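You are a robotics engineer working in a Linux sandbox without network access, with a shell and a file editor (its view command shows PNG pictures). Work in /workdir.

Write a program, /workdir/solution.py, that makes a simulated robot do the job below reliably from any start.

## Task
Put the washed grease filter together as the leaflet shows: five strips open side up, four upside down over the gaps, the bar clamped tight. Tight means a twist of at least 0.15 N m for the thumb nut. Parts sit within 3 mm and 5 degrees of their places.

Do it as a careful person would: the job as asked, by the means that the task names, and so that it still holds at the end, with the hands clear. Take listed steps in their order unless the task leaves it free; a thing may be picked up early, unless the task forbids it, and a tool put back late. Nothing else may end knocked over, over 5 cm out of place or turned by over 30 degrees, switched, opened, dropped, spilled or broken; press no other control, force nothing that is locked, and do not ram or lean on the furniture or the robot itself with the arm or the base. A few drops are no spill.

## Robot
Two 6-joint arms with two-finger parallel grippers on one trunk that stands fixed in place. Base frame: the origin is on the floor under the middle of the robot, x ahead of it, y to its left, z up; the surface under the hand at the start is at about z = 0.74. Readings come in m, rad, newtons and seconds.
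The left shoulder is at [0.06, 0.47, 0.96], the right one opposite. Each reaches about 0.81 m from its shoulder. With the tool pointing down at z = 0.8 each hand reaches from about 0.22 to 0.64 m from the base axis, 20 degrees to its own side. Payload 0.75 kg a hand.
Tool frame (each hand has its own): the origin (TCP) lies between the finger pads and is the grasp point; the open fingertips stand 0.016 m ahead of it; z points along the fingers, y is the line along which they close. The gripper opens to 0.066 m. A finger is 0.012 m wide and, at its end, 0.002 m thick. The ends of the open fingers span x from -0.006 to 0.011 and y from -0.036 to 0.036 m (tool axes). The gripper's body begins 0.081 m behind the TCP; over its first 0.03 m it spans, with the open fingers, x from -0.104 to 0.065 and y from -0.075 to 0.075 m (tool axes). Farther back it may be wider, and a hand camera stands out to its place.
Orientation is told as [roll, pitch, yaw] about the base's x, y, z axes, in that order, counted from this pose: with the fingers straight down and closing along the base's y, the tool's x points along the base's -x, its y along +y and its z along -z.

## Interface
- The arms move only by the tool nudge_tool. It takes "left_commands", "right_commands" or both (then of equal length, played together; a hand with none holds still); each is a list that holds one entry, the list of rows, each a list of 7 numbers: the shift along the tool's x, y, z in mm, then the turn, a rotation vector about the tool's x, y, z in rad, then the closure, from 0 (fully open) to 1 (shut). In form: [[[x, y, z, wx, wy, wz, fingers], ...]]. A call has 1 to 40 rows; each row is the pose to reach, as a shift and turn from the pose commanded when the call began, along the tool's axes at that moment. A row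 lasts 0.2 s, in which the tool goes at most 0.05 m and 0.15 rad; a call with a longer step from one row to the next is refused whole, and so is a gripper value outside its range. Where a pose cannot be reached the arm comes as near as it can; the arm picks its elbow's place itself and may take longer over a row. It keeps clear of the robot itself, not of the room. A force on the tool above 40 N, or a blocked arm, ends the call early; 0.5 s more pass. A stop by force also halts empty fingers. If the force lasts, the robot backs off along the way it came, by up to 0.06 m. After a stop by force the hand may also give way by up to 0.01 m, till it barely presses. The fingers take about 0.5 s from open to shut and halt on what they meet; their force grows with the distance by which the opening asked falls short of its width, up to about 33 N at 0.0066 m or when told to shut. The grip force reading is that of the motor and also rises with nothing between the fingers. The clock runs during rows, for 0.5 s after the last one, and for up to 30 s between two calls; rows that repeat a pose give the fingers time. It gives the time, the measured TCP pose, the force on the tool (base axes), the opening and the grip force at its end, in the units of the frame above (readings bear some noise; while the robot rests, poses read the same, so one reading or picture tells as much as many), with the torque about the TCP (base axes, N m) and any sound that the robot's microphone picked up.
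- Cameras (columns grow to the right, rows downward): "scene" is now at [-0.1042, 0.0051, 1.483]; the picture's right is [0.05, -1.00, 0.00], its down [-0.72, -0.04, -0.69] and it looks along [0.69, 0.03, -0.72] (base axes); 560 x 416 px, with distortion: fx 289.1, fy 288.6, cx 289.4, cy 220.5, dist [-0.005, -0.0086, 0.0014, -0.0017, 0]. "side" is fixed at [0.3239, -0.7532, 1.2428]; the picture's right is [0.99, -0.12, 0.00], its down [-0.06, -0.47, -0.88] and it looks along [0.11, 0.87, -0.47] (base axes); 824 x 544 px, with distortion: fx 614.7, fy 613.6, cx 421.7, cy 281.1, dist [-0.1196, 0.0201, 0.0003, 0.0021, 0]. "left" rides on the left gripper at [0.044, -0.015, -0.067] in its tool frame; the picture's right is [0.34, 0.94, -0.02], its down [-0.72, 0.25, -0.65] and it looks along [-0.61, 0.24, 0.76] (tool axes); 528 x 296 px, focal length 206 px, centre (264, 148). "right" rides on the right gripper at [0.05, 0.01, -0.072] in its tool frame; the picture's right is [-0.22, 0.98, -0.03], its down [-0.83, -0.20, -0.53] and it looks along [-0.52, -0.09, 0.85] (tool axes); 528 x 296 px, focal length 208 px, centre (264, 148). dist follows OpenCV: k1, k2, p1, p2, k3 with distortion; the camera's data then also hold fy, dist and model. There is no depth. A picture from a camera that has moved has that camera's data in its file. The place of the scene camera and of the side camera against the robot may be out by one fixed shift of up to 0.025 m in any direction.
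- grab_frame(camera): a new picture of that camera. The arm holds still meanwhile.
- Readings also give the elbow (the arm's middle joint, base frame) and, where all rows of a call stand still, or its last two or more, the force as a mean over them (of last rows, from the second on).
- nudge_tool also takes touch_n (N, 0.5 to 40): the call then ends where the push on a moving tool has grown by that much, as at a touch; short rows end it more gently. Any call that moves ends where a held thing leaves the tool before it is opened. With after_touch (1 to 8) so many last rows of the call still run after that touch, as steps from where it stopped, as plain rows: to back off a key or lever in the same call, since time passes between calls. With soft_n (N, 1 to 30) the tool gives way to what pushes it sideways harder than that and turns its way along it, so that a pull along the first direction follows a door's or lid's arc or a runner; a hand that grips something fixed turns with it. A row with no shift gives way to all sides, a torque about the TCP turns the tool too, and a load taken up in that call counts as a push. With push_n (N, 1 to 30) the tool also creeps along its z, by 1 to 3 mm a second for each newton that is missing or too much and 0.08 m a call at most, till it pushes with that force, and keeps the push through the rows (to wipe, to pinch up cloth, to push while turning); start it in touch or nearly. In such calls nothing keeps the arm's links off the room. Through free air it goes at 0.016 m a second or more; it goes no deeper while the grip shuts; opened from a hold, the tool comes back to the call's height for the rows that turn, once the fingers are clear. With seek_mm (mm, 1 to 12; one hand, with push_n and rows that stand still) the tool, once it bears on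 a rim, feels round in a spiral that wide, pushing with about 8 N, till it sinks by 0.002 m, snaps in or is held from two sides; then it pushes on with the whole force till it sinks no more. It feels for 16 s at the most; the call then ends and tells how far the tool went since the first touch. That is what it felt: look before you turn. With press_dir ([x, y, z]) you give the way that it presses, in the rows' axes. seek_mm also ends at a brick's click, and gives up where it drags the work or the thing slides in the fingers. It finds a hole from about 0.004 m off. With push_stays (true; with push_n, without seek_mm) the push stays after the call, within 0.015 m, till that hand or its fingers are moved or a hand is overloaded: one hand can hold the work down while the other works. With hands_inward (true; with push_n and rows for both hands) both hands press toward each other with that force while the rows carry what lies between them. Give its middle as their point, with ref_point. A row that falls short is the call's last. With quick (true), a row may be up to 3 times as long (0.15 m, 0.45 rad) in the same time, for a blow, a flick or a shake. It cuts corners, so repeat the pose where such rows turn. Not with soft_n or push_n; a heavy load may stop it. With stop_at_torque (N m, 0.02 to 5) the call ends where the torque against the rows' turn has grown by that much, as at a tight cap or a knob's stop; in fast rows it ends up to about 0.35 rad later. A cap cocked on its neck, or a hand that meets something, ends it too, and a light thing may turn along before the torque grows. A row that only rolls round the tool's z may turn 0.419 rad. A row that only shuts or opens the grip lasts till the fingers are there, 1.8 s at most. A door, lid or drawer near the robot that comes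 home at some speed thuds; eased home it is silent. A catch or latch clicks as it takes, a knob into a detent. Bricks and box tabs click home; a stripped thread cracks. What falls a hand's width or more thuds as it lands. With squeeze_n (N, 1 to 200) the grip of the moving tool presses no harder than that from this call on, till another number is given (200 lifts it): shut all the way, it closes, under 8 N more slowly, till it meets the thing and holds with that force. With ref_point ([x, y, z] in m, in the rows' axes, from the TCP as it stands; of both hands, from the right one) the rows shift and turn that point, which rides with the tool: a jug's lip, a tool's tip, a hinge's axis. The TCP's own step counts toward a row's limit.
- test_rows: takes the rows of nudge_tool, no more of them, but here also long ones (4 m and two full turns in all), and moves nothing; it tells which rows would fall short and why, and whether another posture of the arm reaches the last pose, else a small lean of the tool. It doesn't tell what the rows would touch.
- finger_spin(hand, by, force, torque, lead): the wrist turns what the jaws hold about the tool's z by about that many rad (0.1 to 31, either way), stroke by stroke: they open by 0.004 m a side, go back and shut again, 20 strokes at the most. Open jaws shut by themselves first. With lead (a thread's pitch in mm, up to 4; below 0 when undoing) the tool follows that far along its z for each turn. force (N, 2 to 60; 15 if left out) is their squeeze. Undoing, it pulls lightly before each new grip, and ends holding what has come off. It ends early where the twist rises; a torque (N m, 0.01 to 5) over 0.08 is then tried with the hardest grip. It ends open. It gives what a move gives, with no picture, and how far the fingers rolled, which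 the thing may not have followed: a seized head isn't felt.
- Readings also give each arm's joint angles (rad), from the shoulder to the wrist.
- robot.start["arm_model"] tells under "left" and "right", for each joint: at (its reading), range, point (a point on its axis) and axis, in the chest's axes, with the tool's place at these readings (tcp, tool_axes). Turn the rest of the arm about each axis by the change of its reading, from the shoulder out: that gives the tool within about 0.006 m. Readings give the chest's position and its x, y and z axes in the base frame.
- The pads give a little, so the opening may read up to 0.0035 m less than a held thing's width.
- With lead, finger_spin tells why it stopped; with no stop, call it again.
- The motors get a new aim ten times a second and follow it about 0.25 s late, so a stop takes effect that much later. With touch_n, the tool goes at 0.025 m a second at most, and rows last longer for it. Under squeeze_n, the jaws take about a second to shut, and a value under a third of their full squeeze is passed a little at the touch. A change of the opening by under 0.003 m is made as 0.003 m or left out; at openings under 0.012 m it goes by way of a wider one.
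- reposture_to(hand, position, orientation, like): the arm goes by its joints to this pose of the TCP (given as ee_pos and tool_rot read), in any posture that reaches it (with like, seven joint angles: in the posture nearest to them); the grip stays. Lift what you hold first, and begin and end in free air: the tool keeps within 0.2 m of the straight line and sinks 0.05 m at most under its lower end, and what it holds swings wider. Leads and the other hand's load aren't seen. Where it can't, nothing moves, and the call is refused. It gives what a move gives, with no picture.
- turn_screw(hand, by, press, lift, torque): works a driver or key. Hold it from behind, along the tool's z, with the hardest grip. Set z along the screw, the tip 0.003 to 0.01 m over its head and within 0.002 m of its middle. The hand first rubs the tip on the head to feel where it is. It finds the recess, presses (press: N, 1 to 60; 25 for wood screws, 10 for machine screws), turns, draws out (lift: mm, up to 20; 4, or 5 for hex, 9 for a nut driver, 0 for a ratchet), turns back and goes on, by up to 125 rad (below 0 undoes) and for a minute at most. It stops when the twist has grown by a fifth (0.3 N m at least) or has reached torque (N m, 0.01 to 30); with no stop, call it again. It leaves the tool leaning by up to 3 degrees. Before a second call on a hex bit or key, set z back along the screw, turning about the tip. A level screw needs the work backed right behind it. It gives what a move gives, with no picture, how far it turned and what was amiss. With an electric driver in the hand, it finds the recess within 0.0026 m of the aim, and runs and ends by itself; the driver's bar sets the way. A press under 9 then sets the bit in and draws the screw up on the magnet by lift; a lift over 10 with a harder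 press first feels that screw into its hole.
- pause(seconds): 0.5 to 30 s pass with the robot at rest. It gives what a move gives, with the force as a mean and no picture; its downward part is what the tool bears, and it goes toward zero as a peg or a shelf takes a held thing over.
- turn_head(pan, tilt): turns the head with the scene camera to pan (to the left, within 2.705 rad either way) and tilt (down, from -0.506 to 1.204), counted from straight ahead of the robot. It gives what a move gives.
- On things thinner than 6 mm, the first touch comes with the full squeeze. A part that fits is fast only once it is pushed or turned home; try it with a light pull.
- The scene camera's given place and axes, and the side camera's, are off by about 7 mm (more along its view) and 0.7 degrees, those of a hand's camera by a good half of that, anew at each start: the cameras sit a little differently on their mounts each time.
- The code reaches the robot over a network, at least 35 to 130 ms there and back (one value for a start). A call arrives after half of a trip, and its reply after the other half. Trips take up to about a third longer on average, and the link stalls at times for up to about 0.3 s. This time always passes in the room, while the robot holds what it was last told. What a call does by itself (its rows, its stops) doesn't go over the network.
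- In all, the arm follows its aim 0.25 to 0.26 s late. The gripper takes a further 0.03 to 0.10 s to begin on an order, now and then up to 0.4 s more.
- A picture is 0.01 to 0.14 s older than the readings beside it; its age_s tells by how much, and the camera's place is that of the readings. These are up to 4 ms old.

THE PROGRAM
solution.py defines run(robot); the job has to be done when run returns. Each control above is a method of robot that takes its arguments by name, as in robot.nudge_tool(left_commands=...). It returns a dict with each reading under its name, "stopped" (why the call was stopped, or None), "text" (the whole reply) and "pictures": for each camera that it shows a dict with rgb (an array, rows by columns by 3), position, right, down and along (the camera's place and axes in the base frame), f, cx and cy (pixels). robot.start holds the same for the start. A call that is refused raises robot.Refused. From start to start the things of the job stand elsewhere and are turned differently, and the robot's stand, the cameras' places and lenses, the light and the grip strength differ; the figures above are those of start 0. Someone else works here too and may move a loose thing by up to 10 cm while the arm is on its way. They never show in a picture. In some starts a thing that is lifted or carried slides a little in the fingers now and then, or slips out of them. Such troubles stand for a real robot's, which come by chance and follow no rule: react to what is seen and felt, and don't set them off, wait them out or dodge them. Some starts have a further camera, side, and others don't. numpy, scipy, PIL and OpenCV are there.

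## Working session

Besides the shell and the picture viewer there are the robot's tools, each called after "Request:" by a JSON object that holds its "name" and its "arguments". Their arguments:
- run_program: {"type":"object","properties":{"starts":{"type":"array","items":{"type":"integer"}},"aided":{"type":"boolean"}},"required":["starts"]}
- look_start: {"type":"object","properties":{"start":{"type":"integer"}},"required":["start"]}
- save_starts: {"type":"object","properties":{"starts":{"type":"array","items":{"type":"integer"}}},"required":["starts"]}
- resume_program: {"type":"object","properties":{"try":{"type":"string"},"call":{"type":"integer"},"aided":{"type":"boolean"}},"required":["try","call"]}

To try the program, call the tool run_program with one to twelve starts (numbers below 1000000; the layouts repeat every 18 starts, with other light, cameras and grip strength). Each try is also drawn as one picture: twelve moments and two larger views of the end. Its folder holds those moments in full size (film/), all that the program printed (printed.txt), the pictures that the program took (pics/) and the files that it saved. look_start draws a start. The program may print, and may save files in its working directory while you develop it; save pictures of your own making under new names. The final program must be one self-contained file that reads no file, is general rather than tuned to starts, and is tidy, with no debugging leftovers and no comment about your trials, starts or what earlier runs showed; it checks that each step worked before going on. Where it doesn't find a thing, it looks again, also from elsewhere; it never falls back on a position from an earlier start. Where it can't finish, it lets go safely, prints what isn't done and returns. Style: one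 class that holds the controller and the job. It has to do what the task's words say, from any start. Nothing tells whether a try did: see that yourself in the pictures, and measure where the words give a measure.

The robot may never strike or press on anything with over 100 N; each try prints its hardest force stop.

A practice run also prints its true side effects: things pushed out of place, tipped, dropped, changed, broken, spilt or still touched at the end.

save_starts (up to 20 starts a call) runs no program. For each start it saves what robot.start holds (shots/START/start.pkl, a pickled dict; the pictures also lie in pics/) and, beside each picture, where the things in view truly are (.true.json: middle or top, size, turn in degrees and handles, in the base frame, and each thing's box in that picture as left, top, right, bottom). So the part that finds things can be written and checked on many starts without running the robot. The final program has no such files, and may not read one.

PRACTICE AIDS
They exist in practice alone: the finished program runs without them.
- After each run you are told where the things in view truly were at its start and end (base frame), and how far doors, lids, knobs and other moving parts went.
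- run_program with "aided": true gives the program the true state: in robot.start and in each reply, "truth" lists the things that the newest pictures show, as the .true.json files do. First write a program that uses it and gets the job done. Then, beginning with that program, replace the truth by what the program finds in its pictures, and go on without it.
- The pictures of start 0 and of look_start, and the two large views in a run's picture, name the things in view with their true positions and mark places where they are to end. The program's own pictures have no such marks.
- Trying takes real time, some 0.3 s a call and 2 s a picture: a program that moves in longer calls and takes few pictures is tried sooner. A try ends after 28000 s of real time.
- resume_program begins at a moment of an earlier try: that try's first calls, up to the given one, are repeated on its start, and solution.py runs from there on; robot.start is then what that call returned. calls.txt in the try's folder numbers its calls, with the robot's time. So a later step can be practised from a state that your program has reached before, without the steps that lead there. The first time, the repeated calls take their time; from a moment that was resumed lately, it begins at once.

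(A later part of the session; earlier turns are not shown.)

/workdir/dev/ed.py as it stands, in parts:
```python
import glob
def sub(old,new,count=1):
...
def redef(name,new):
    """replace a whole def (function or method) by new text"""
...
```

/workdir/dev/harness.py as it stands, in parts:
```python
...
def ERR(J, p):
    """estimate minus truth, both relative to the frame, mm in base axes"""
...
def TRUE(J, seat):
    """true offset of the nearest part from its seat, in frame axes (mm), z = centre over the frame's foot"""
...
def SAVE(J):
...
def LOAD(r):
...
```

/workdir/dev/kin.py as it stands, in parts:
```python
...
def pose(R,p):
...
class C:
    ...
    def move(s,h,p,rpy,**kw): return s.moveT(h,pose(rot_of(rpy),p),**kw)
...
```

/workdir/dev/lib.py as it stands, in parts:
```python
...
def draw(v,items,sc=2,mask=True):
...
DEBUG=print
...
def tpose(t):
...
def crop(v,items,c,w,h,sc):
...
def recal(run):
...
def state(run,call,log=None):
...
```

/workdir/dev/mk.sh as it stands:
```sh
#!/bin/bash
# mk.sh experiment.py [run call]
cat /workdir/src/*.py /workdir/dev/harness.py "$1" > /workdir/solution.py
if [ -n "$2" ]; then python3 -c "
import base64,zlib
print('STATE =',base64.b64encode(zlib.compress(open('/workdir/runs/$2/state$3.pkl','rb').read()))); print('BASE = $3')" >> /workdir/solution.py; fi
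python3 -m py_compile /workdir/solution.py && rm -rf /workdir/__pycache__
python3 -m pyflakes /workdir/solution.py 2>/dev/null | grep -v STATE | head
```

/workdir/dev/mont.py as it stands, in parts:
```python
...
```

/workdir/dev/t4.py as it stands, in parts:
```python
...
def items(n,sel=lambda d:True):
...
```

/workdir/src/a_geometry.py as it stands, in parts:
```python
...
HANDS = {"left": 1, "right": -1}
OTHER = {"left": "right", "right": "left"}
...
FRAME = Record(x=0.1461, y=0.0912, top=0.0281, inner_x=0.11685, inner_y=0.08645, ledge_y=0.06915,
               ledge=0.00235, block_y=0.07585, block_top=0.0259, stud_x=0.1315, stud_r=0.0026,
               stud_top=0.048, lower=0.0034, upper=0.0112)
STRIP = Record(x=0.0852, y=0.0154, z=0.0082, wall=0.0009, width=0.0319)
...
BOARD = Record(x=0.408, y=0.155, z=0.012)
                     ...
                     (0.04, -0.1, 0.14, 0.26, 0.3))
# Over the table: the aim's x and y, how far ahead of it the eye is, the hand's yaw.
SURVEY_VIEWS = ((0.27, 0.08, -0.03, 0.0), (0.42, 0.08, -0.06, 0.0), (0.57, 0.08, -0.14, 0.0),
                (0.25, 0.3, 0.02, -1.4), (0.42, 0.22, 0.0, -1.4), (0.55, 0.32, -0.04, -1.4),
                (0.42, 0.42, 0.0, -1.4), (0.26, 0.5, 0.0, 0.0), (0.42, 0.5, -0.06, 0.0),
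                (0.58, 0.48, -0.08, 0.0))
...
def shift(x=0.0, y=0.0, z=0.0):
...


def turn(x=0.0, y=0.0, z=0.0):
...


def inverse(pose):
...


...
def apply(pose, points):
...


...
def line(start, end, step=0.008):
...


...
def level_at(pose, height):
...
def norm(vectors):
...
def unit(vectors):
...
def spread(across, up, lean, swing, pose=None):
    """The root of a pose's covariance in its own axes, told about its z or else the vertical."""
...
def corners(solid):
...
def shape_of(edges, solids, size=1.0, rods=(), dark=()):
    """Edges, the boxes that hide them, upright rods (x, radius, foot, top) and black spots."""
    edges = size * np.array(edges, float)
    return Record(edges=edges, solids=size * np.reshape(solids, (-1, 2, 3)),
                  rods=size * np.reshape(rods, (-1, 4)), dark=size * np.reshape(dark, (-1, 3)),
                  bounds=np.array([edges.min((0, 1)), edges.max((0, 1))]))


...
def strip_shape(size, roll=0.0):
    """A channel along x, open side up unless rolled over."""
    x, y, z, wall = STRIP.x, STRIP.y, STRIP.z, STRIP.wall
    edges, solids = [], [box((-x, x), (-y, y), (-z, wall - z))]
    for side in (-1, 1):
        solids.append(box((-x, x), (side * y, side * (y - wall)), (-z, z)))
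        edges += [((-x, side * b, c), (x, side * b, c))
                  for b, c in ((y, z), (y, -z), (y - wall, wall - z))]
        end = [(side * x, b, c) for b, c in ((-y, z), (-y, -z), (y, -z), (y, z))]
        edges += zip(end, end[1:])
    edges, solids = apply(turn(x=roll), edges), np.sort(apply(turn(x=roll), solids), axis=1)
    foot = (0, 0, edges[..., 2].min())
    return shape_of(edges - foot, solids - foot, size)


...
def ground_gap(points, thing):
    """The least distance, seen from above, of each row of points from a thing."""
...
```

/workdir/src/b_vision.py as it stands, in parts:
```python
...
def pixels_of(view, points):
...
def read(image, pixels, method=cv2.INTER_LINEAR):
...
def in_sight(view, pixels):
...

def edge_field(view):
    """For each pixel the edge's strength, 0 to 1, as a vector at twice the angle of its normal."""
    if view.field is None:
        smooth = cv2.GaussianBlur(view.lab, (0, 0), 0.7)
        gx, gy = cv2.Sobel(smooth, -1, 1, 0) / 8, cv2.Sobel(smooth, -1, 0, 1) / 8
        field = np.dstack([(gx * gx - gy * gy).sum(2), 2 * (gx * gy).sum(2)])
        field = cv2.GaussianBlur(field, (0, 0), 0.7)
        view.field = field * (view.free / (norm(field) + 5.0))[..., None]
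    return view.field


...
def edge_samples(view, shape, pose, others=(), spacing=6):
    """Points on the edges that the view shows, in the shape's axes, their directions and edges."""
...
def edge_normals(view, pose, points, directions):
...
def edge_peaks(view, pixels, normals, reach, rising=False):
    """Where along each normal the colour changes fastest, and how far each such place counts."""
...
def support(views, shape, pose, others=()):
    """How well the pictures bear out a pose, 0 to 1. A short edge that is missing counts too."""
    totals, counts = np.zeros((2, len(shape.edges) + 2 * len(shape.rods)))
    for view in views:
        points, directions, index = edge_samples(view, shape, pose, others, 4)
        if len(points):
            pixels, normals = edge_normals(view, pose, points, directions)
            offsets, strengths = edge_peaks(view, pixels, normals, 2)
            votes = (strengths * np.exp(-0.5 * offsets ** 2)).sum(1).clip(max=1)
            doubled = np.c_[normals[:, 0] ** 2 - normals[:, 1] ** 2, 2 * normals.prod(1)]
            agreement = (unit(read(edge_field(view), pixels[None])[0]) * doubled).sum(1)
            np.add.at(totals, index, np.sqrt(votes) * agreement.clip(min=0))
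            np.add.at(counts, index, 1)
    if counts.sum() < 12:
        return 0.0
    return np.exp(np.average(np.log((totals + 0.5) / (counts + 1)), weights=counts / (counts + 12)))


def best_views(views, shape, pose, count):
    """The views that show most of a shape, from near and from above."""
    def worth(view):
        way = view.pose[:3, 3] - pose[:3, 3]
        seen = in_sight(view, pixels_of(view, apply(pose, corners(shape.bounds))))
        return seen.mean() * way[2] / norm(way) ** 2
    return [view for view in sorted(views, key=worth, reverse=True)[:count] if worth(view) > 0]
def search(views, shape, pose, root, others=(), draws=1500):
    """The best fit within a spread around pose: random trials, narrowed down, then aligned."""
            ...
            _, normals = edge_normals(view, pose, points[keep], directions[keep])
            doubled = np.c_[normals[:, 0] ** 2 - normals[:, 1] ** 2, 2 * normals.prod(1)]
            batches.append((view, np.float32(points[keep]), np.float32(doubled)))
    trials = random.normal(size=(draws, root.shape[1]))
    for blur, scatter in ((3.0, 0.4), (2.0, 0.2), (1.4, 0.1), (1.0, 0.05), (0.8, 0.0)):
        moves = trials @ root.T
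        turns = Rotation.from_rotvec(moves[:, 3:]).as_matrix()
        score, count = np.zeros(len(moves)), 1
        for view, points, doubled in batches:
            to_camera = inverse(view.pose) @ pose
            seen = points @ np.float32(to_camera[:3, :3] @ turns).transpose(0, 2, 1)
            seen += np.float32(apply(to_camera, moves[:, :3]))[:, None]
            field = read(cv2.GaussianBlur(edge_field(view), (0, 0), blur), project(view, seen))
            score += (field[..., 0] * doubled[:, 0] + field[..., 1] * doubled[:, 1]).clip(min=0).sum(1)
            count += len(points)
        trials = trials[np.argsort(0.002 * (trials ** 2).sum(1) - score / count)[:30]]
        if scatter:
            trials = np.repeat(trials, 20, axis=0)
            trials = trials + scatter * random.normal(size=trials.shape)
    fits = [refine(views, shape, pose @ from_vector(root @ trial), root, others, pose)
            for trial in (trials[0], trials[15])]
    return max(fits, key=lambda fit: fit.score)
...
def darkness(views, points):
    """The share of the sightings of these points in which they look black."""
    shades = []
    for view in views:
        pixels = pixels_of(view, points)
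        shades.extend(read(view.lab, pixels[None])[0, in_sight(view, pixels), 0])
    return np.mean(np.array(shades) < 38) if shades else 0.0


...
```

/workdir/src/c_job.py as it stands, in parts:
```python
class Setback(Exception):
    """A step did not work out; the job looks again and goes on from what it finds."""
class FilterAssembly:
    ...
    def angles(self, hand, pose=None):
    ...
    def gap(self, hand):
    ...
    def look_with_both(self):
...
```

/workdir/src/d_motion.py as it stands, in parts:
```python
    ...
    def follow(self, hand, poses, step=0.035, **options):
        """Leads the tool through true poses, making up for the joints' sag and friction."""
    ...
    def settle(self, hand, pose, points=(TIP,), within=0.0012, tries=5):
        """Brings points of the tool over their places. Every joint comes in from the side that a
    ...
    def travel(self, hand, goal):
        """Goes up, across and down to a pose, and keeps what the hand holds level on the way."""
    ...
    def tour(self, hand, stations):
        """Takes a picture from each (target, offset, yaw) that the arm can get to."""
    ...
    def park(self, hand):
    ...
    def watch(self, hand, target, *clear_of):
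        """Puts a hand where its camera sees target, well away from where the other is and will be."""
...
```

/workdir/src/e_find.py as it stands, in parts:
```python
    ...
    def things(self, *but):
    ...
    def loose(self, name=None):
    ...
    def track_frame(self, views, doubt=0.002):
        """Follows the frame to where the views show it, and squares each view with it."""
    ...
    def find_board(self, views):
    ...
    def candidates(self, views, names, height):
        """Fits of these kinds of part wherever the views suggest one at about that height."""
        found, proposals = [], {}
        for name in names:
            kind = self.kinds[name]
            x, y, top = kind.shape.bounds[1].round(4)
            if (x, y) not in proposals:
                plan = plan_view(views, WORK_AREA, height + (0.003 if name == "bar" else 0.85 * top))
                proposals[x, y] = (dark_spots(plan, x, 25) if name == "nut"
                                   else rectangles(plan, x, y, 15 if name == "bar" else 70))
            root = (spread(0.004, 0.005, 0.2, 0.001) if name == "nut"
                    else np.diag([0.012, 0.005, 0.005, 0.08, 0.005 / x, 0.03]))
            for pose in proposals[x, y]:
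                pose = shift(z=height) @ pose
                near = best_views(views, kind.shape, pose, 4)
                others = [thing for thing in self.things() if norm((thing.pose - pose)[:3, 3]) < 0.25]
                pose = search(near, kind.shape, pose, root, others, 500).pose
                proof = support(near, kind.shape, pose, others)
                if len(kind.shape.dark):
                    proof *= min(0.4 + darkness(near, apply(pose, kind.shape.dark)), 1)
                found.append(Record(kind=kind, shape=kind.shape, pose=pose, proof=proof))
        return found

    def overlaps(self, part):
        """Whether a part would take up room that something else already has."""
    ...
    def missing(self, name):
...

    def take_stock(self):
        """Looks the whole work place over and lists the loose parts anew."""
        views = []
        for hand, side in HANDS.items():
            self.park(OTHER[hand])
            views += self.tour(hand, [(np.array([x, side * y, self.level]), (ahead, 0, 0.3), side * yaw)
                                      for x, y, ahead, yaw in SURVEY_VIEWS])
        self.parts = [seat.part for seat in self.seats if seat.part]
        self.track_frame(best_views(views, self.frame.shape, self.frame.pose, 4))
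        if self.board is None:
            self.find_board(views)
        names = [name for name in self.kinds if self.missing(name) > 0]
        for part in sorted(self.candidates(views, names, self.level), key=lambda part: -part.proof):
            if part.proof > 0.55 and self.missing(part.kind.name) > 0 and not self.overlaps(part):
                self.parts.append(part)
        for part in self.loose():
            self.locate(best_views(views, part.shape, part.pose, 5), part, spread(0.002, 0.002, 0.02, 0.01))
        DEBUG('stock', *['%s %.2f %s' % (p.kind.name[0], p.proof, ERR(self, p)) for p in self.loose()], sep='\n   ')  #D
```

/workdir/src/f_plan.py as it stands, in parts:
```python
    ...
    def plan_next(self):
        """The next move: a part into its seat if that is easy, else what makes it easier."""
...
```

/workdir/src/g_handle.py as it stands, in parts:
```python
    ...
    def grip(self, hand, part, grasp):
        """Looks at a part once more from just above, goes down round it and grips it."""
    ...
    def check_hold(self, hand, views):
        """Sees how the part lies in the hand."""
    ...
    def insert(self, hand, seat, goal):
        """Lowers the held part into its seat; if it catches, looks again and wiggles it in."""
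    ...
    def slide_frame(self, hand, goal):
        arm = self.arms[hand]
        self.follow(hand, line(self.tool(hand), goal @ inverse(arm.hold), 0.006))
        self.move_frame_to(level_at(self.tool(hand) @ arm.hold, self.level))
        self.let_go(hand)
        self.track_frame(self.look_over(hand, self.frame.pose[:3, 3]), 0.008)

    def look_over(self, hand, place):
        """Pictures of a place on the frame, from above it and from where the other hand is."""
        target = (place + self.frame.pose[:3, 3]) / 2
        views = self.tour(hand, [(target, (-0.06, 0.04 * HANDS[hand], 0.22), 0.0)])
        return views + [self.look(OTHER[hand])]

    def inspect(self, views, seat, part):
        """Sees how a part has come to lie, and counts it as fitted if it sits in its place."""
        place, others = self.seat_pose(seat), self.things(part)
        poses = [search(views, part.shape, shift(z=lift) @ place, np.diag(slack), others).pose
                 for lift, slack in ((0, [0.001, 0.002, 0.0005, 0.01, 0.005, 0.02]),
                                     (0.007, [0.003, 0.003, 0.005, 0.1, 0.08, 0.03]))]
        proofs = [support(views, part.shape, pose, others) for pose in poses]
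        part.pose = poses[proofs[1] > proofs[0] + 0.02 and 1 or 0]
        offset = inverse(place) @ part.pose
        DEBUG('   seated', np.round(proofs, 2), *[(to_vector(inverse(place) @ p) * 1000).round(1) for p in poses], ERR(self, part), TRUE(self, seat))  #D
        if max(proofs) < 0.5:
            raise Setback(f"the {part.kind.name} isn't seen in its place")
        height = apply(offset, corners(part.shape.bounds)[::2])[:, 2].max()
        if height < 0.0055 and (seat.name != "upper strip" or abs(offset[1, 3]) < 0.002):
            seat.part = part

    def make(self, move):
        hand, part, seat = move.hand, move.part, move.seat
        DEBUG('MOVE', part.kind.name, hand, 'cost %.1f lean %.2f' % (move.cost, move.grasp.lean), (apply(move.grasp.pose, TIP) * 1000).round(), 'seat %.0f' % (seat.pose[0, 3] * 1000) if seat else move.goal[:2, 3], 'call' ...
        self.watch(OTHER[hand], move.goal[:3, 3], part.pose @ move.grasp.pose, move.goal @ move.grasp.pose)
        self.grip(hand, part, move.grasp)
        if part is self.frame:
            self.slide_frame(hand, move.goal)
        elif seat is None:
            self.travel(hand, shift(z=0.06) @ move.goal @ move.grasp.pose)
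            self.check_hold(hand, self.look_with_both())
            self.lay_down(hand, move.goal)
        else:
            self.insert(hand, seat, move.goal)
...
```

View /workdir/v/a.png

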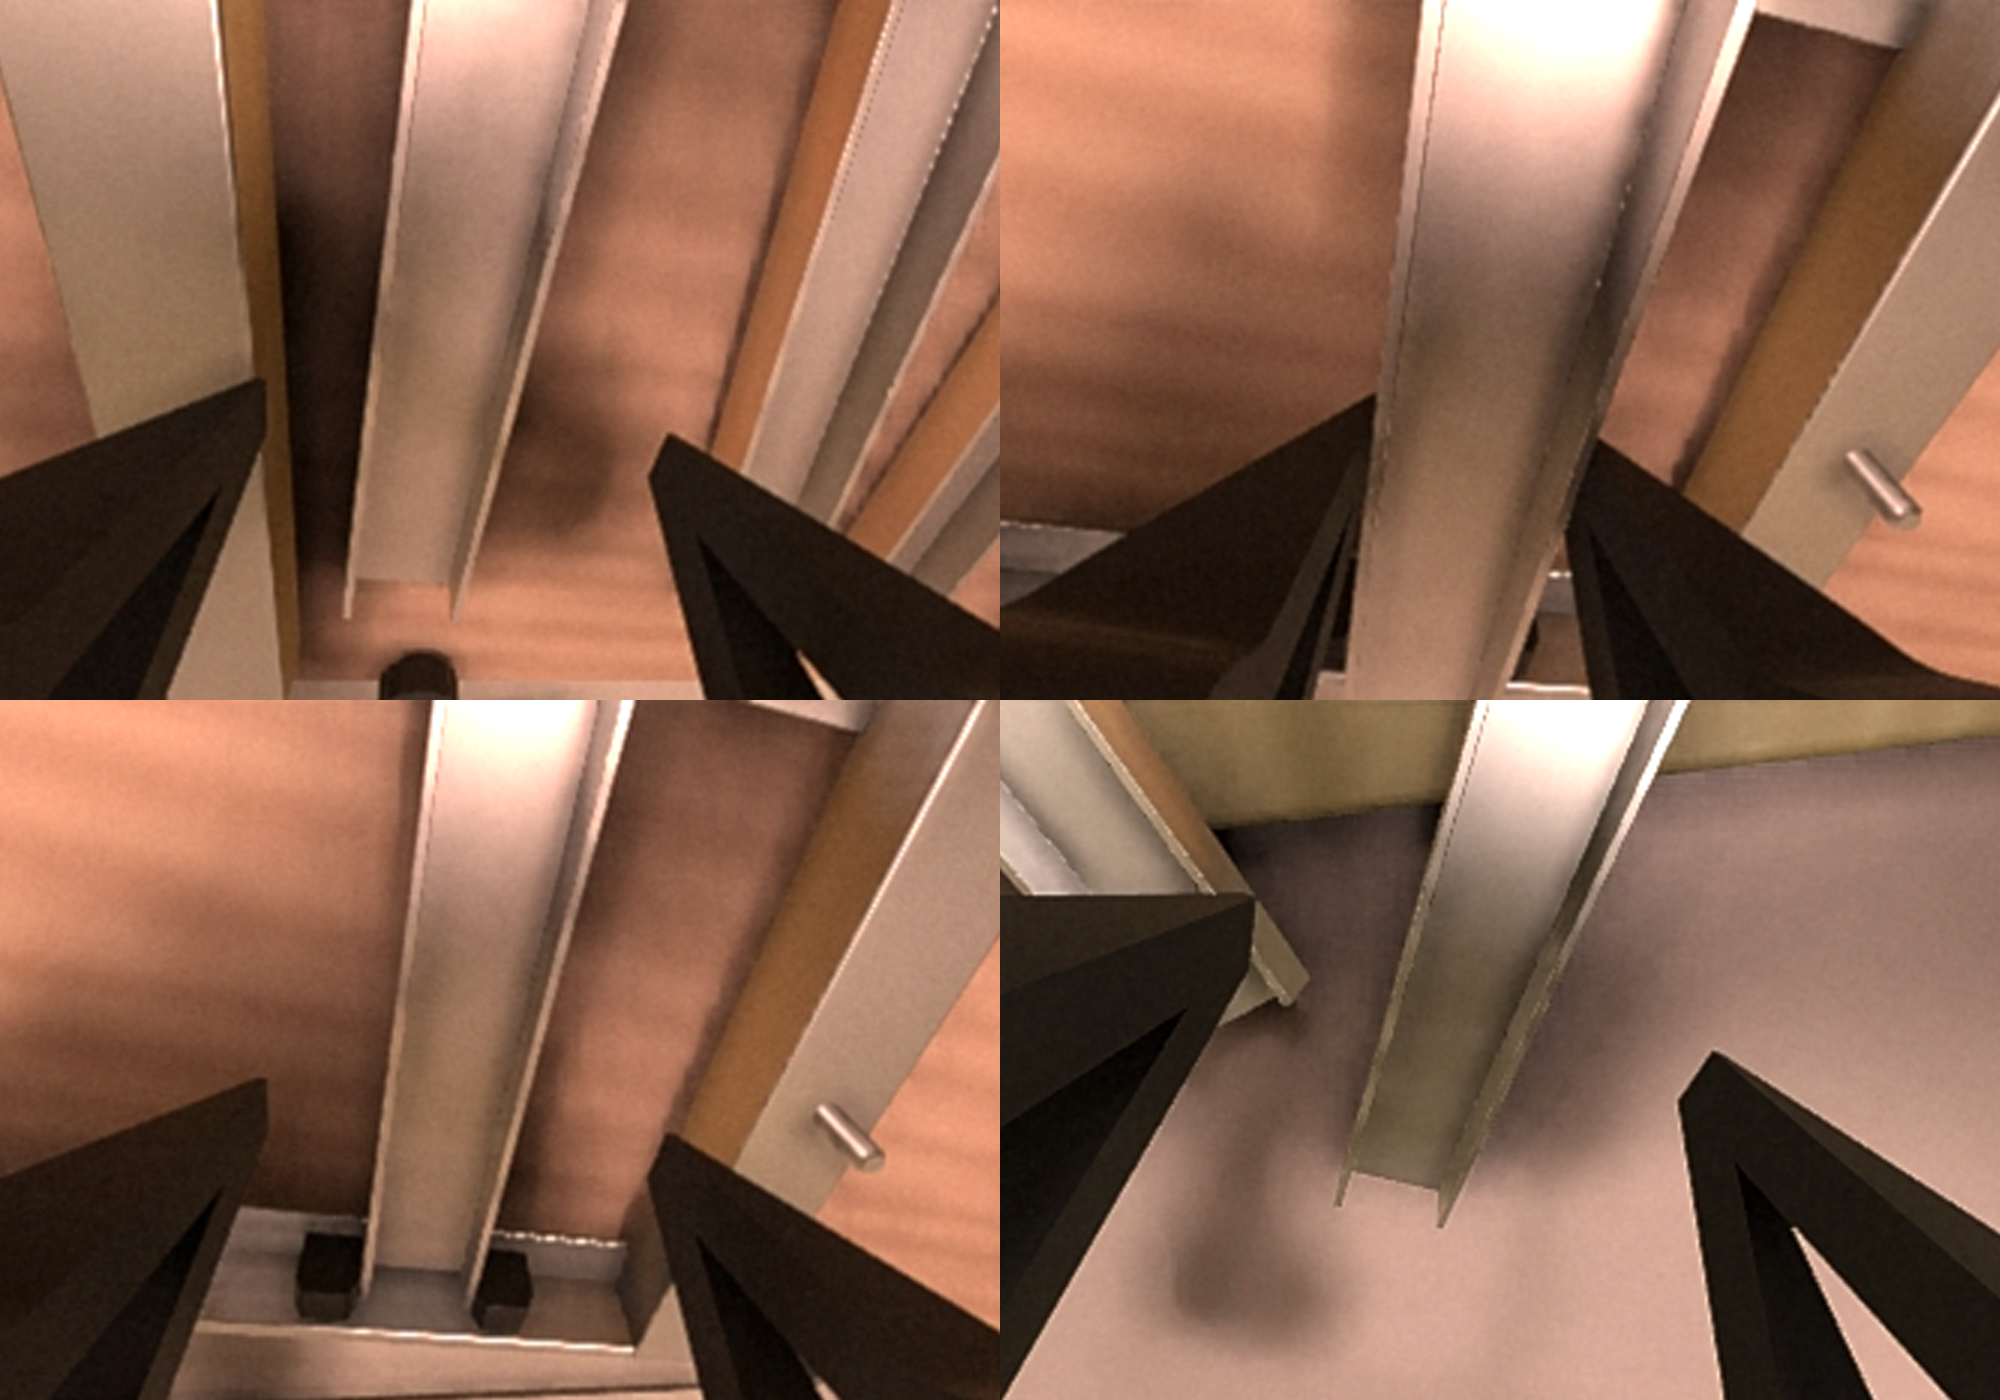

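```bash
cd /workdir && export OMP_NUM_THREADS=1 && cat > dev/t8.py <<'E'
from lib import *
L,P,J,r,look=state('011_start2',94)
print([p['i'] for p in P][:44])
V=[look(p) for p in P if 50<p['i']<95 and p['cam']!='scene']
U=[p for p in J.parts if p.name=='upper strip']
rows=[]
for u in U[:2]:
    near=best_views(V,u.shape,u.pose,4); print(u.pose[:3,3],len(near),len(V))
    if len(near)==4: rows.append(np.hstack([crop(v,[u],u.pose[:3,3],400,400,3) for v in near]))
cv2.imwrite('v/a.png',np.vstack(rows))
E
python3 dev/t8.py
```

```text
[2, 5, 8, 10, 12, 14, 16, 18, 20, 22, 24, 28, 32, 34, 36, 38, 40, 42, 44, 48, 50, 54, 56, 58, 60, 62, 64, 66, 68, 70, 72, 76, 78, 80, 82, 84, 86, 88, 90, 92, 94, 97, 105, 106]
[ 0.48 -0.07  0.75] 4 20
[0.2  0.64 0.76] 1 20
```

View /workdir/v/a.png

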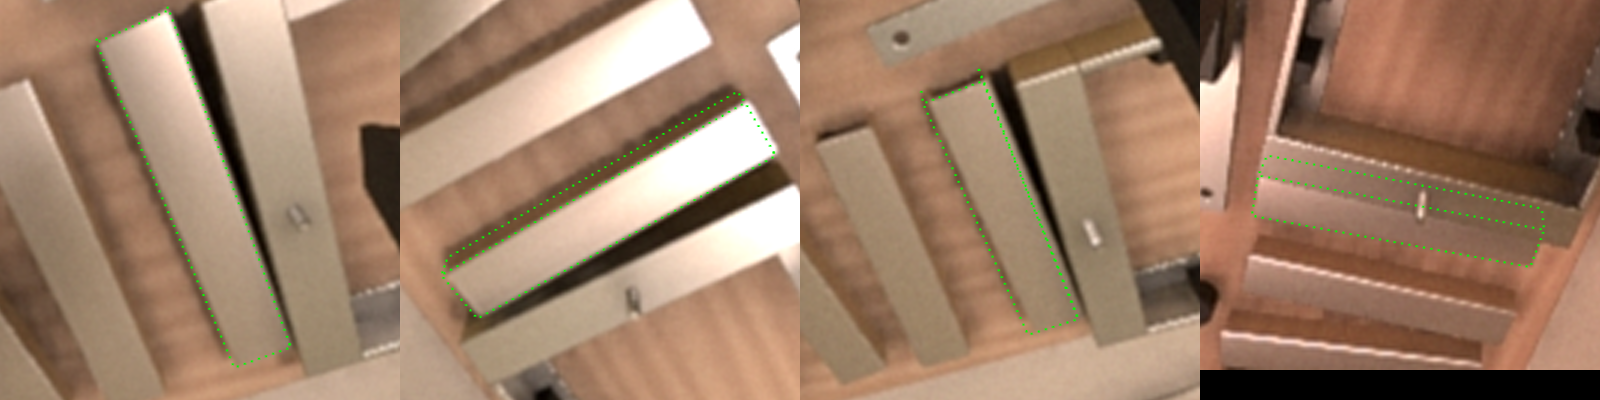

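```bash
cd /workdir && export OMP_NUM_THREADS=1 && python3 - <<'E'
import sys; sys.path.insert(0,'dev')
from ed import *
redef('take_stock','''
    def take_stock(self):
        """Looks the whole work place over and lists the loose parts anew."""
        views = []
        for hand, side in HANDS.items():
            self.park(OTHER[hand])
            views += self.tour(hand, [(np.array([x, side * y, self.level]), (ahead, 0, 0.3), side * yaw)
                                      for x, y, ahead, yaw in SURVEY_VIEWS])
        self.parts = [seat.part for seat in self.seats if seat.part]
        self.track_frame(best_views(views, self.frame.shape, self.frame.pose, 4))
        if self.board is None:
            self.find_board(views)
        self.find_parts(views, self.level)
        DEBUG('stock', *['%s %.2f %s' % (p.kind.name[0], p.proof, ERR(self, p)) for p in self.loose()], sep='\\n   ')  #D

    def find_parts(self, views, height):
        names = [name for name in self.kinds if self.missing(name) > 0]
        for part in sorted(self.candidates(views, names, height), key=lambda part: -part.proof):
            if part.proof > 0.55 and self.missing(part.kind.name) > 0 and not self.overlaps(part):
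                self.parts.append(part)
''')
redef('locate','''
    def locate(self, views, part, root, draws=1500):
        """Fits a loose part, as lying flat if that fits about as well, and gives the proof."""
        others = [thing for thing in self.things(part) if norm((thing.pose - part.pose)[:3, 3]) < 0.25]
        part.pose = search(views, part.shape, part.pose, root, others, draws).pose
        part.proof = support(views, part.shape, part.pose, others)
        feet = apply(part.pose, corners(part.shape.bounds)[::2])[:, 2]
        for height in (self.level, self.level - BOARD.z):
            if part.proof > 0.45 and np.abs(feet + 0.001 - height).max() < 0.007:
                pose = search(views, part.shape, level_at(part.pose, height),
                              spread(0.002, 0.0001, 0.001, 0.01), others, 300).pose
                proof = support(views, part.shape, pose, others)
                if proof > part.proof - 0.1:
                    part.pose, part.proof = pose, max(proof, part.proof)
        return part.proof
''')
sub('''                pose = shift(z=height) @ pose
                near = best_views(views, kind.shape, pose, 4)
                others = [thing for thing in self.things() if norm((thing.pose - pose)[:3, 3]) < 0.25]
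                pose = search(near, kind.shape, pose, root, others, 500).pose
                proof = support(near, kind.shape, pose, others)
                if len(kind.shape.dark):
                    proof *= min(0.4 + darkness(near, apply(pose, kind.shape.dark)), 1)
                found.append(Record(kind=kind, shape=kind.shape, pose=pose, proof=proof))
''','''                outside = ground_gap(pose[None, :3, 3], self.board)
                lowered = BOARD.z * np.clip(0.5 + outside / (2 * x), 0, 1)
                part = Record(kind=kind, shape=kind.shape, pose=shift(z=height - lowered) @ pose)
                near = best_views(views, kind.shape, part.pose, 4)
                if outside < 0.15 and len(near) > 1:
                    self.locate(near, part, root, 500)
                    found.append(part)
''')
sub('''        return seen.mean() * way[2] / norm(way) ** 2''','''        return (seen.mean() - 0.3) * way[2] / norm(way) ** 2''')
sub('''    return np.exp(np.average(np.log((totals + 0.5) / (counts + 1)), weights=counts / (counts + 12)))''','''    proof = np.exp(np.average(np.log((totals + 0.5) / (counts + 1)), weights=counts / (counts + 12)))
    return proof * min(0.4 + darkness(views, apply(pose, shape.dark)), 1) if len(shape.dark) else proof''')
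sub("np.array(shades) < 38) if shades else 0.0","np.array(shades) < 45) if shades else 1.0")
sub('''    return shape_of(edges - foot, solids - foot, size)''','''    edges, solids = edges - foot, solids - foot
    return shape_of(edges[edges[..., 2].min(1) > 0.002] if roll else edges, solids, size)''')
sub('''    edges = size * np.array(edges, float)
    return Record(edges=edges, solids=size * np.reshape(solids, (-1, 2, 3)),
                  rods=size * np.reshape(rods, (-1, 4)), dark=size * np.reshape(dark, (-1, 3)),
                  bounds=np.array([edges.min((0, 1)), edges.max((0, 1))]))''','''    edges = size * np.array(edges, float)
    return Record(edges=edges, solids=size * np.reshape(solids, (-1, 2, 3)),
                  rods=size * np.reshape(rods, (-1, 4)), dark=size * np.reshape(dark, (-1, 3)),
                  bounds=np.array([edges.min((0, 1)) * (1, 1, 0), edges.max((0, 1))]))''')
E
cat > dev/t10.py <<'E'
from lib import *
N={'lower strip': 'baffle strip', 'upper strip': 'baffle strip', 'bar': 'clamp bar', 'nut': 'thumb nut'}
for run in sys.argv[1:]:
    L,P,J,r,look=recal(run); P=[p for p in P if p['cam']!='scene']
    V=[look(p) for p in P[20:40]]; T=[t for p in P[20:40] for t in p['o']['truth']]
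    f=[t for t in T if t['name']=='filter frame'][-1]; J.frame.pose=level_at(tpose(f)@turn(z=np.pi),J.level); DEBUG0=sys.modules['lib'].DEBUG=lambda *a,**k:0
    J.track_frame(best_views(V,J.frame.shape,J.frame.pose,4),0.004); J.find_board(V); t0=time.time()
    C=sorted(J.candidates(V,list(N),J.level),key=lambda c:-c.proof); out={n:[] for n in N}
    for c in C:
        ctr=apply(c.pose,(0,0,c.shape.bounds[1,2]/2)); n=c.kind.name
        TT=[t for t in T if t['name']==N[n] and ('strip' not in n or (t['tilt']>90)==(n[0]=='u'))]
        e=min(norm(ctr-t['centre']) for t in TT); ov=J.overlaps(c)
        if c.proof<0.45: continue
        if not ov:
            J.parts.append(c); out[n].append('%.2f(%.0f)'%(c.proof,e*1000) if e<0.008 else 'F%.2f%s'%(c.proof,ctr[:2] if c.proof>0.6 else ''))
        elif e>0.025 and c.proof>0.65: out[n].append('o%.2f'%c.proof)
    print(run,'%.0fs'%(time.time()-t0)); [print('  ',n[0],*o[:9]) for n,o in out.items()]
E
(python3 dev/t10.py 011_start2 011_start0 > v/o1.txt 2>&1 & python3 dev/t10.py 011_start8 010_start2 > v/o2.txt 2>&1; wait); cat v/o1.txt v/o2.txt
cat > dev/t8.py <<'E'
from lib import *
L,P,J,r,look=state('011_start0',349)
Q=[p for p in P if p['i']>349]; print([(p['i'],p['cam']) for p in Q])
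cv2.imwrite('v/a.png',np.hstack([draw(look(p),[J.frame],2) for p in Q[3:5]]))
E
python3 dev/t8.py
```

```text
011_start2 19s
   l 0.84(2) 0.83(3) 0.80(2) 0.80(4) o0.72 o0.65 F0.60 F0.58 F0.57
   u o0.91 F0.79[0.3  0.39] o0.79 o0.79 0.78(3) 0.78(3) 0.78(4) 0.77(3) o0.75
   b 0.67(3)
   n 0.69(4) 0.59(4)
011_start0 17s
   l 0.87(2) 0.84(2) o0.84 0.83(2) 0.81(3) 0.79(2) o0.72 F0.72[0.46 0.25] o0.71
   u 0.95(3) 0.94(3) 0.93(3) 0.93(3) o0.92 o0.91 o0.83 o0.77 o0.77
   b 0.82(2)
   n 0.81(2) 0.80(4) o0.66
011_start8 17s
   l 0.88(3) 0.87(1) o0.86 o0.85 0.84(1) 0.83(1) o0.83 0.79(1) o0.74
   u o0.90 o0.89 0.87(1) o0.87 0.86(2) 0.86(1) 0.83(1) o0.80 o0.78
   b 0.73(1)
   n 0.77(1) 0.64(2)
010_start2 20s
   l 0.83(2) 0.82(3) 0.81(2) 0.80(4) o0.73 o0.70 F0.61[ 0.5  -0.29] F0.61[ 0.46 -0.08] F0.59
   u 0.85(4) 0.83(3) 0.83(3) 0.80(3) F0.80[0.3  0.39] o0.79 o0.79 o0.74 o0.74
   b 0.69(3)
   n 0.67(3) 0.66(3)
[(352, 'left'), (360, 'left'), (361, 'right'), (367, 'left'), (368, 'right'), (376, 'left'), (377, 'right'), (385, 'left'), (386, 'right'), (393, 'left'), (394, 'right')]
```

View /workdir/v/a.png

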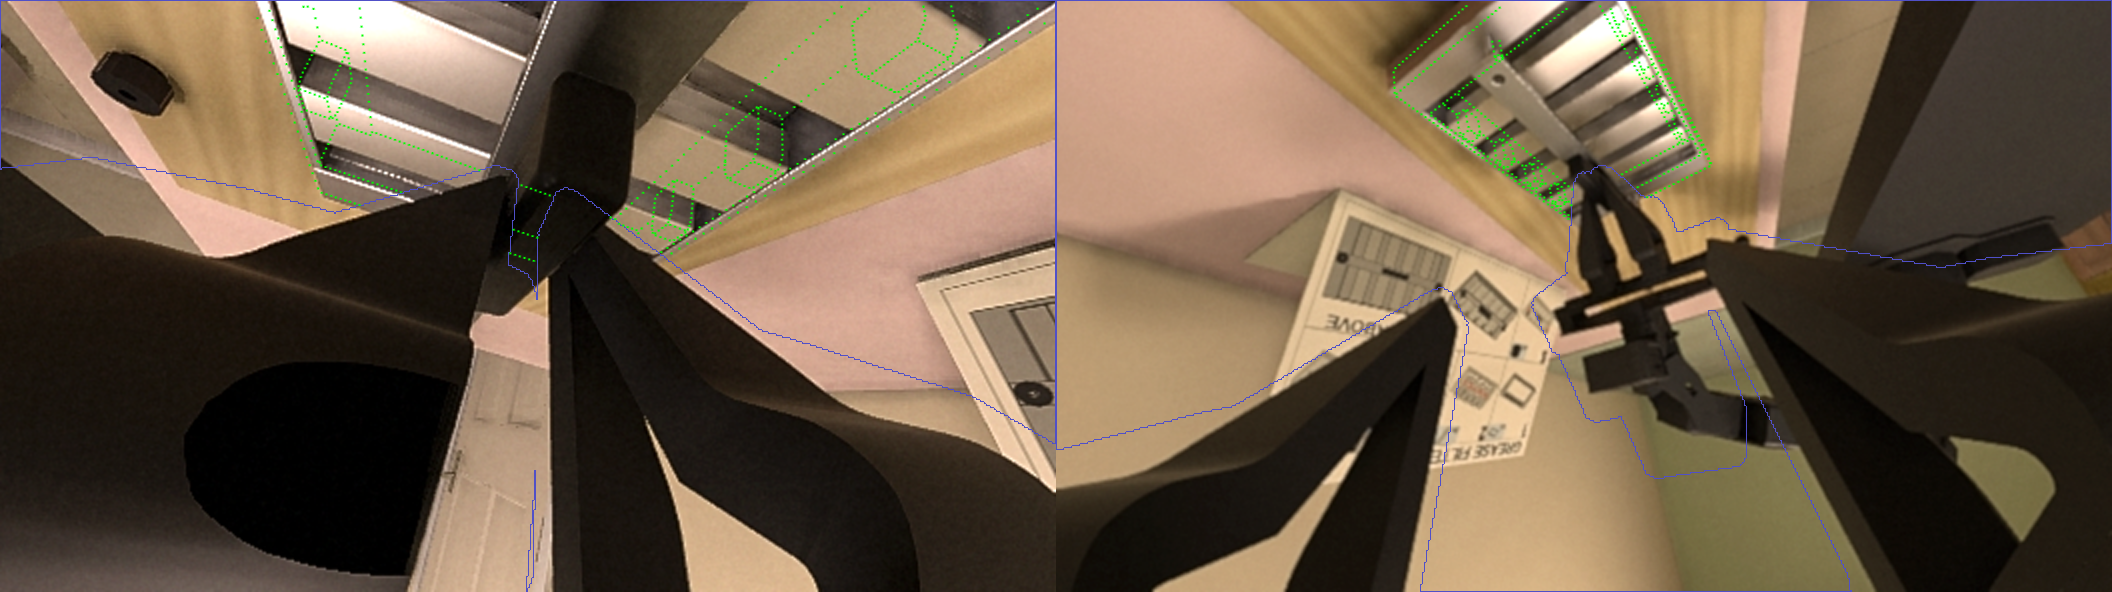

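```bash
cd /workdir && export OMP_NUM_THREADS=1 && python3 - <<'E'
import sys; sys.path.insert(0,'dev')
from ed import *
redef('support','''
def edge_votes(view, pose, points, directions):
    """How clearly, 0 to 1, the picture has an edge at each of these points along its direction."""
    pixels, normals = edge_normals(view, pose, points, directions)
    offsets, strengths = edge_peaks(view, pixels, normals, 2)
    votes = (strengths * np.exp(-0.5 * offsets ** 2)).sum(1).clip(max=1)
    agreement = (unit(read(edge_field(view), pixels[None])[0]) * doubled(normals)).sum(1)
    return np.sqrt(votes) * agreement.clip(min=0)


def support(views, shape, pose, others=()):
    """How well the pictures bear out a pose, 0 to 1. A short edge that is missing counts too."""
    totals, counts = np.zeros((2, len(shape.edges) + 2 * len(shape.rods)))
    for view in views:
        points, directions, index = edge_samples(view, shape, pose, others, 4)
        if len(points):
            np.add.at(totals, index, edge_votes(view, pose, points, directions))
            np.add.at(counts, index, 1)
    if counts.sum() < 12:
        return 0.0
    proof = np.exp(np.average(np.log((totals + 0.5) / (counts + 1)), weights=counts / (counts + 12)))
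    return proof * min(0.4 + darkness(views, apply(pose, shape.dark)), 1) if len(shape.dark) else proof


def hollowness(views, shape, pose):
    """How clearly slanting views show the corners of a strip's floor, as only an open one can."""
    length, width, _ = shape.bounds[1]
    votes = [0.35]
    for view in best_views(views, shape, pose, 8):
        eye = apply(inverse(pose), view.pose[:3, 3])
        points = np.linspace((-0.8 * length, 0, 0.001), (0.8 * length, 0, 0.001), 20)
        points[:, 1] = -0.94 * width * np.sign(eye[1])
        if 0.3 < abs(eye[1]) / eye[2] < 1.2:
            seen = in_sight(view, pixels_of(view, apply(pose, points)))
            votes.extend(edge_votes(view, pose, points, np.array([1, 0, 0]))[seen])
    return np.mean(votes)
''')
sub('''def edge_field(view):''','''def doubled(normals):
    return np.c_[normals[:, 0] ** 2 - normals[:, 1] ** 2, 2 * normals.prod(1)]


def edge_field(view):''')
sub('''            doubled = np.c_[normals[:, 0] ** 2 - normals[:, 1] ** 2, 2 * normals.prod(1)]
            batches.append((view, np.float32(points[keep]), np.float32(doubled)))''','''            batches.append((view, np.float32(points[keep]), np.float32(doubled(normals))))''')
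sub("for view, points, doubled in batches:","for view, points, wanted in batches:")
sub("field[..., 0] * doubled[:, 0] + field[..., 1] * doubled[:, 1]","field[..., 0] * wanted[:, 0] + field[..., 1] * wanted[:, 1]")
sub('''                    found.append(part)
''','''                    if "strip" in name:
                        hollow = part.hollow = hollowness(views, part.shape, part.pose) - 0.35
                        part.proof *= min(0.85 + (hollow if name == "lower strip" else -hollow), 1)
                    found.append(part)
''')
E
sed -i "s/'%.2f(%.0f)'%(c.proof,e\*1000)/'%.2f(%.0f h%.2f)'%(c.proof,e*1000,getattr(c,'hollow',0))/" dev/t10.py
(python3 dev/t10.py 011_start2 011_start0 > v/o1.txt 2>&1 & python3 dev/t10.py 011_start8 010_start2 > v/o2.txt 2>&1; wait); cat v/o1.txt v/o2.txt
```

```text
011_start2 20s
   l 0.84(2 h0.40) 0.83(3 h0.40) 0.80(2 h0.55) 0.80(4 h0.30) 0.77(3 h0.40) o0.65 F0.58 F0.57 F0.56
   u o0.91 0.77(3 h-0.15) 0.73(3 h-0.09) 0.69(4 h-0.04) 0.66(3 h0.00) F0.45
   b 0.67(3 h0.00)
   n 0.69(4 h0.00) 0.59(4 h0.00)
011_start0 19s
   l 0.87(2 h0.57) 0.84(2 h0.59) o0.84 0.83(2 h0.38) 0.81(3 h0.52) 0.79(2 h0.56) F0.72[0.46 0.25] o0.71 F0.52
   u o0.92 o0.91 0.91(4 h-0.12) 0.85(3 h-0.05) 0.84(3 h-0.04) o0.80 0.80(3 h-0.02) o0.65 F0.62[0.54 0.04]
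   b 0.82(2 h0.00)
   n 0.81(2 h0.00) 0.80(4 h0.00) o0.66
011_start8 18s
   l 0.88(3 h0.46) 0.87(1 h0.49) o0.86 o0.85 0.84(1 h0.55) 0.83(1 h0.57) o0.83 0.79(1 h0.55) F0.57
   u o0.90 o0.89 0.87(1 h-0.20) o0.87 0.84(1 h-0.13) 0.82(1 h-0.14) 0.76(2 h-0.03) o0.74 o0.74
   b 0.73(1 h0.00)
   n 0.77(1 h0.00) 0.64(2 h0.00)
010_start2 21s
   l 0.83(2 h0.42) 0.82(3 h0.45) 0.81(2 h0.55) 0.80(4 h0.48) 0.77(3 h0.43) F0.61[ 0.46 -0.08] F0.59 F0.54 F0.53
   u 0.80(3 h-0.15) 0.78(3 h-0.09) 0.72(4 h0.00) 0.72(3 h-0.01) F0.48
   b 0.69(3 h0.00)
   n 0.67(3 h0.00) 0.66(3 h0.00)
```

```bash
cd /workdir && export OMP_NUM_THREADS=1 && sed -i 's/part.pose) - 0.35/part.pose) - 0.5/; ' src/e_find.py && sed -i 's/votes = \[0.35\]/votes = [0.5]/' src/b_vision.py && python3 - <<'E'
s=open('dev/t10.py').read()
s=s.replace("elif e>0.025 and c.proof>0.65: out[n].append('o%.2f'%c.proof)","elif e>0.012 and c.proof>0.65 and ground_gap(ctr[None],J.frame)>0: out[n].append('o%.2f(%.0f)'%(c.proof,e*1000))").replace("'%.2f(%.0f h%.2f)'%(c.proof,e*1000,getattr(c,'hollow',0))","'%.2f(%.0f)'%(c.proof,e*1000)")
open('dev/t10.py','w').write(s)
E
(python3 dev/t10.py 011_start2 011_start0 > v/o1.txt 2>&1 & python3 dev/t10.py 011_start8 010_start2 > v/o2.txt 2>&1; wait); cat v/o1.txt v/o2.txt | grep -v '   [bn] '
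```

```text
011_start2 20s
   l 0.84(2) 0.83(3) 0.80(2) 0.80(4) 0.77(3) F0.58 F0.57 F0.53 F0.53
   u 0.78(3) 0.78(4) 0.78(3) 0.77(3) o0.75(501) o0.72(568) o0.66(568) F0.48
011_start0 17s
   l 0.87(2) 0.84(2) 0.83(2) 0.81(3) 0.79(2) F0.72[0.46 0.25] o0.71(26) F0.52 F0.49
   u 0.95(3) 0.94(3) 0.93(3) 0.93(3) F0.66[0.54 0.04]
011_start8 17s
   l 0.88(3) 0.87(1) 0.84(1) 0.83(1) 0.79(1) F0.57 F0.54 F0.51 F0.50
   u 0.87(1) 0.86(2) 0.86(1) 0.83(1) F0.59 F0.51 F0.49 F0.46
010_start2 20s
   l 0.83(2) 0.82(3) 0.81(2) 0.80(4) 0.77(3) F0.61[ 0.46 -0.08] F0.59 F0.51 F0.50
   u 0.85(4) 0.83(3) 0.83(3) 0.80(3) o0.75(501) F0.50 F0.48
```

```bash
cd /workdir && export OMP_NUM_THREADS=1 && python3 - <<'E'
import sys; sys.path.insert(0,'dev')
from ed import *
sub('''                        hollow = part.hollow = hollowness(views, part.shape, part.pose) - 0.5
                        part.proof *= min(0.85 + (hollow if name == "lower strip" else -hollow), 1)
''','''                        hollow = hollowness(views, part.shape, part.pose)
                        part.proof *= min(0.35 + hollow, 1) if "lower" in name else min(1.25 - hollow, 0.9)
''')
sub("upper=0.0112","upper=0.0117")
redef('insert','''
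    def line_up(self, hand, seat, within):
        """Brings the held part just over its seat, and gives the tool's pose with it seated."""
        arm, other = self.arms[hand], OTHER[hand]
        side, arm.part.pose = HANDS[other], self.tool(hand) @ arm.hold
        self.watch(other, arm.part.pose[:3, 3])
        views = self.look_with_both()
        if seat.name == "bar":
            stud = apply(self.frame.pose, self.size * np.array([side * FRAME.stud_x, 0, FRAME.stud_top]))
            views += self.tour(other, [(stud, (x, side * y, z), side * yaw) for x, y, z, yaw in STUD_VIEWS])
        self.check_hold(hand, views)
        self.track_frame(views)
        tool = self.frame.pose @ within @ inverse(arm.hold)
        ends = apply(arm.hold, 0.8 * arm.part.shape.bounds * (1, 0, 0))
        self.settle(hand, shift(z=seat.depth + 0.005) @ tool, ends, 0.0008)
        return tool

    def insert(self, hand, seat, goal):
        """Lowers the held part into its seat; if it catches, looks again and wiggles it in."""
        arm, within = self.arms[hand], inverse(self.frame.pose) @ goal
        self.travel(hand, shift(z=seat.depth + 0.01) @ goal @ inverse(arm.hold))
        for wiggle in (0, 0.0015, 0.002, 0.0025, 0.003):
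            tool = self.line_up(hand, seat, within)
            way = [shift(wiggle * np.cos(k), wiggle * np.sin(k), seat.depth + 0.001 - 0.0006 * k) @ tool
                   for k in range(0, 15, 1 if wiggle else 5)]
            for stage in (shift(z=seat.depth - 0.009) @ tool, shift(z=-0.002) @ tool):
                self.follow(hand, way + line(way[-1], stage, 0.004))
                way = [stage]
                DEBUG('   in', ((self.tool(hand) - stage)[:3, 3] * 1000).round(1), self.reading[hand + '_contact_force'])  #D
                if (self.tool(hand) - stage)[2, 3] > 0.006:
                    break
            else:
                return
            self.follow(hand, line(self.tool(hand), shift(z=seat.depth + 0.012) @ tool))
        raise Setback(f"the {arm.part.kind.name} won't go into its place")
''')
sub("# Over the table:","""# On a stud: the eye's offset from it and the hand's yaw.
STUD_VIEWS = ((-0.17, 0.06, 0.15, -0.3), (0.0, 0.17, 0.19, -1.3))
# Over the table:""")
redef('look_over','''
    def look_over(self, hand, place):
        """Pictures of a place on the frame, from two sides and from where the other hand is."""
        target, side = (place + self.frame.pose[:3, 3]) / 2, HANDS[hand]
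        views = self.tour(hand, [(target, (-0.12, 0.0, 0.2), 0.0), (target, (-0.03, 0.13 * side, 0.21), 0.0)])
        return views + [self.look(OTHER[hand])]
''')
sub("part.pose = poses[proofs[1] > proofs[0] + 0.02 and 1 or 0]","part.pose = poses[1] if proofs[1] > proofs[0] + 0.07 else poses[0]")
sub("[0.003, 0.003, 0.005, 0.1, 0.08, 0.03]","[0.003, 0.003, 0.005, 0.06, 0.08, 0.03]")
sub('''            self.travel(hand, shift(z=0.06) @ move.goal @ move.grasp.pose)
''','''            self.travel(hand, shift(z=0.055) @ move.goal @ move.grasp.pose)
''')
E
cat > dev/e3.py <<'E'
def show(o): print('   >>',[l for l in o['text'].split('\n') if not l.startswith(('left_','right_','chest','head'))], o['stopped'])
def main(r):
    J=LOAD(r); J.make(J.plan_next())
    m=J.plan_next(); hand=m.hand; arm=J.arms[hand]; seat=m.seat; SAVE(J)
    J.watch(OTHER[hand], m.goal[:3, 3], m.part.pose @ m.grasp.pose); J.grip(hand,m.part,m.grasp)
    within=inverse(J.frame.pose)@m.goal
    J.travel(hand, shift(z=seat.depth + 0.014) @ m.goal @ inverse(arm.hold))
    tool=J.line_up(hand,seat,within); SAVE(J)
    def st(tag): print(tag,((J.tool(hand)-shift(z=seat.depth)@tool)[:3,3]*1000).round(1),J.reading[hand+'_contact_force'],J.reading[hand+'_wrist_torque'],J.gap(hand),J.angles(hand)[5].round(2))
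    for z in (1,-2,-5,-8):
        J.follow(hand,[shift(z=seat.depth+z/1000)@tool]); st(z); show(J.reading)
    J.look_with_both(); print(TRUE(J,seat)); SAVE(J)
    for k in range(2):
        J.reading=r.finger_spin(hand=hand,by=12.5,lead=1.0,torque=0.2); st('spin'); show(J.reading); J.look_with_both(); print(TRUE(J,seat),[t['yaw'] for t in r.truth if 'nut' in t['name']])
E
dev/mk.sh dev/e3.py 011_start0 349
```

```text
(no output)
```

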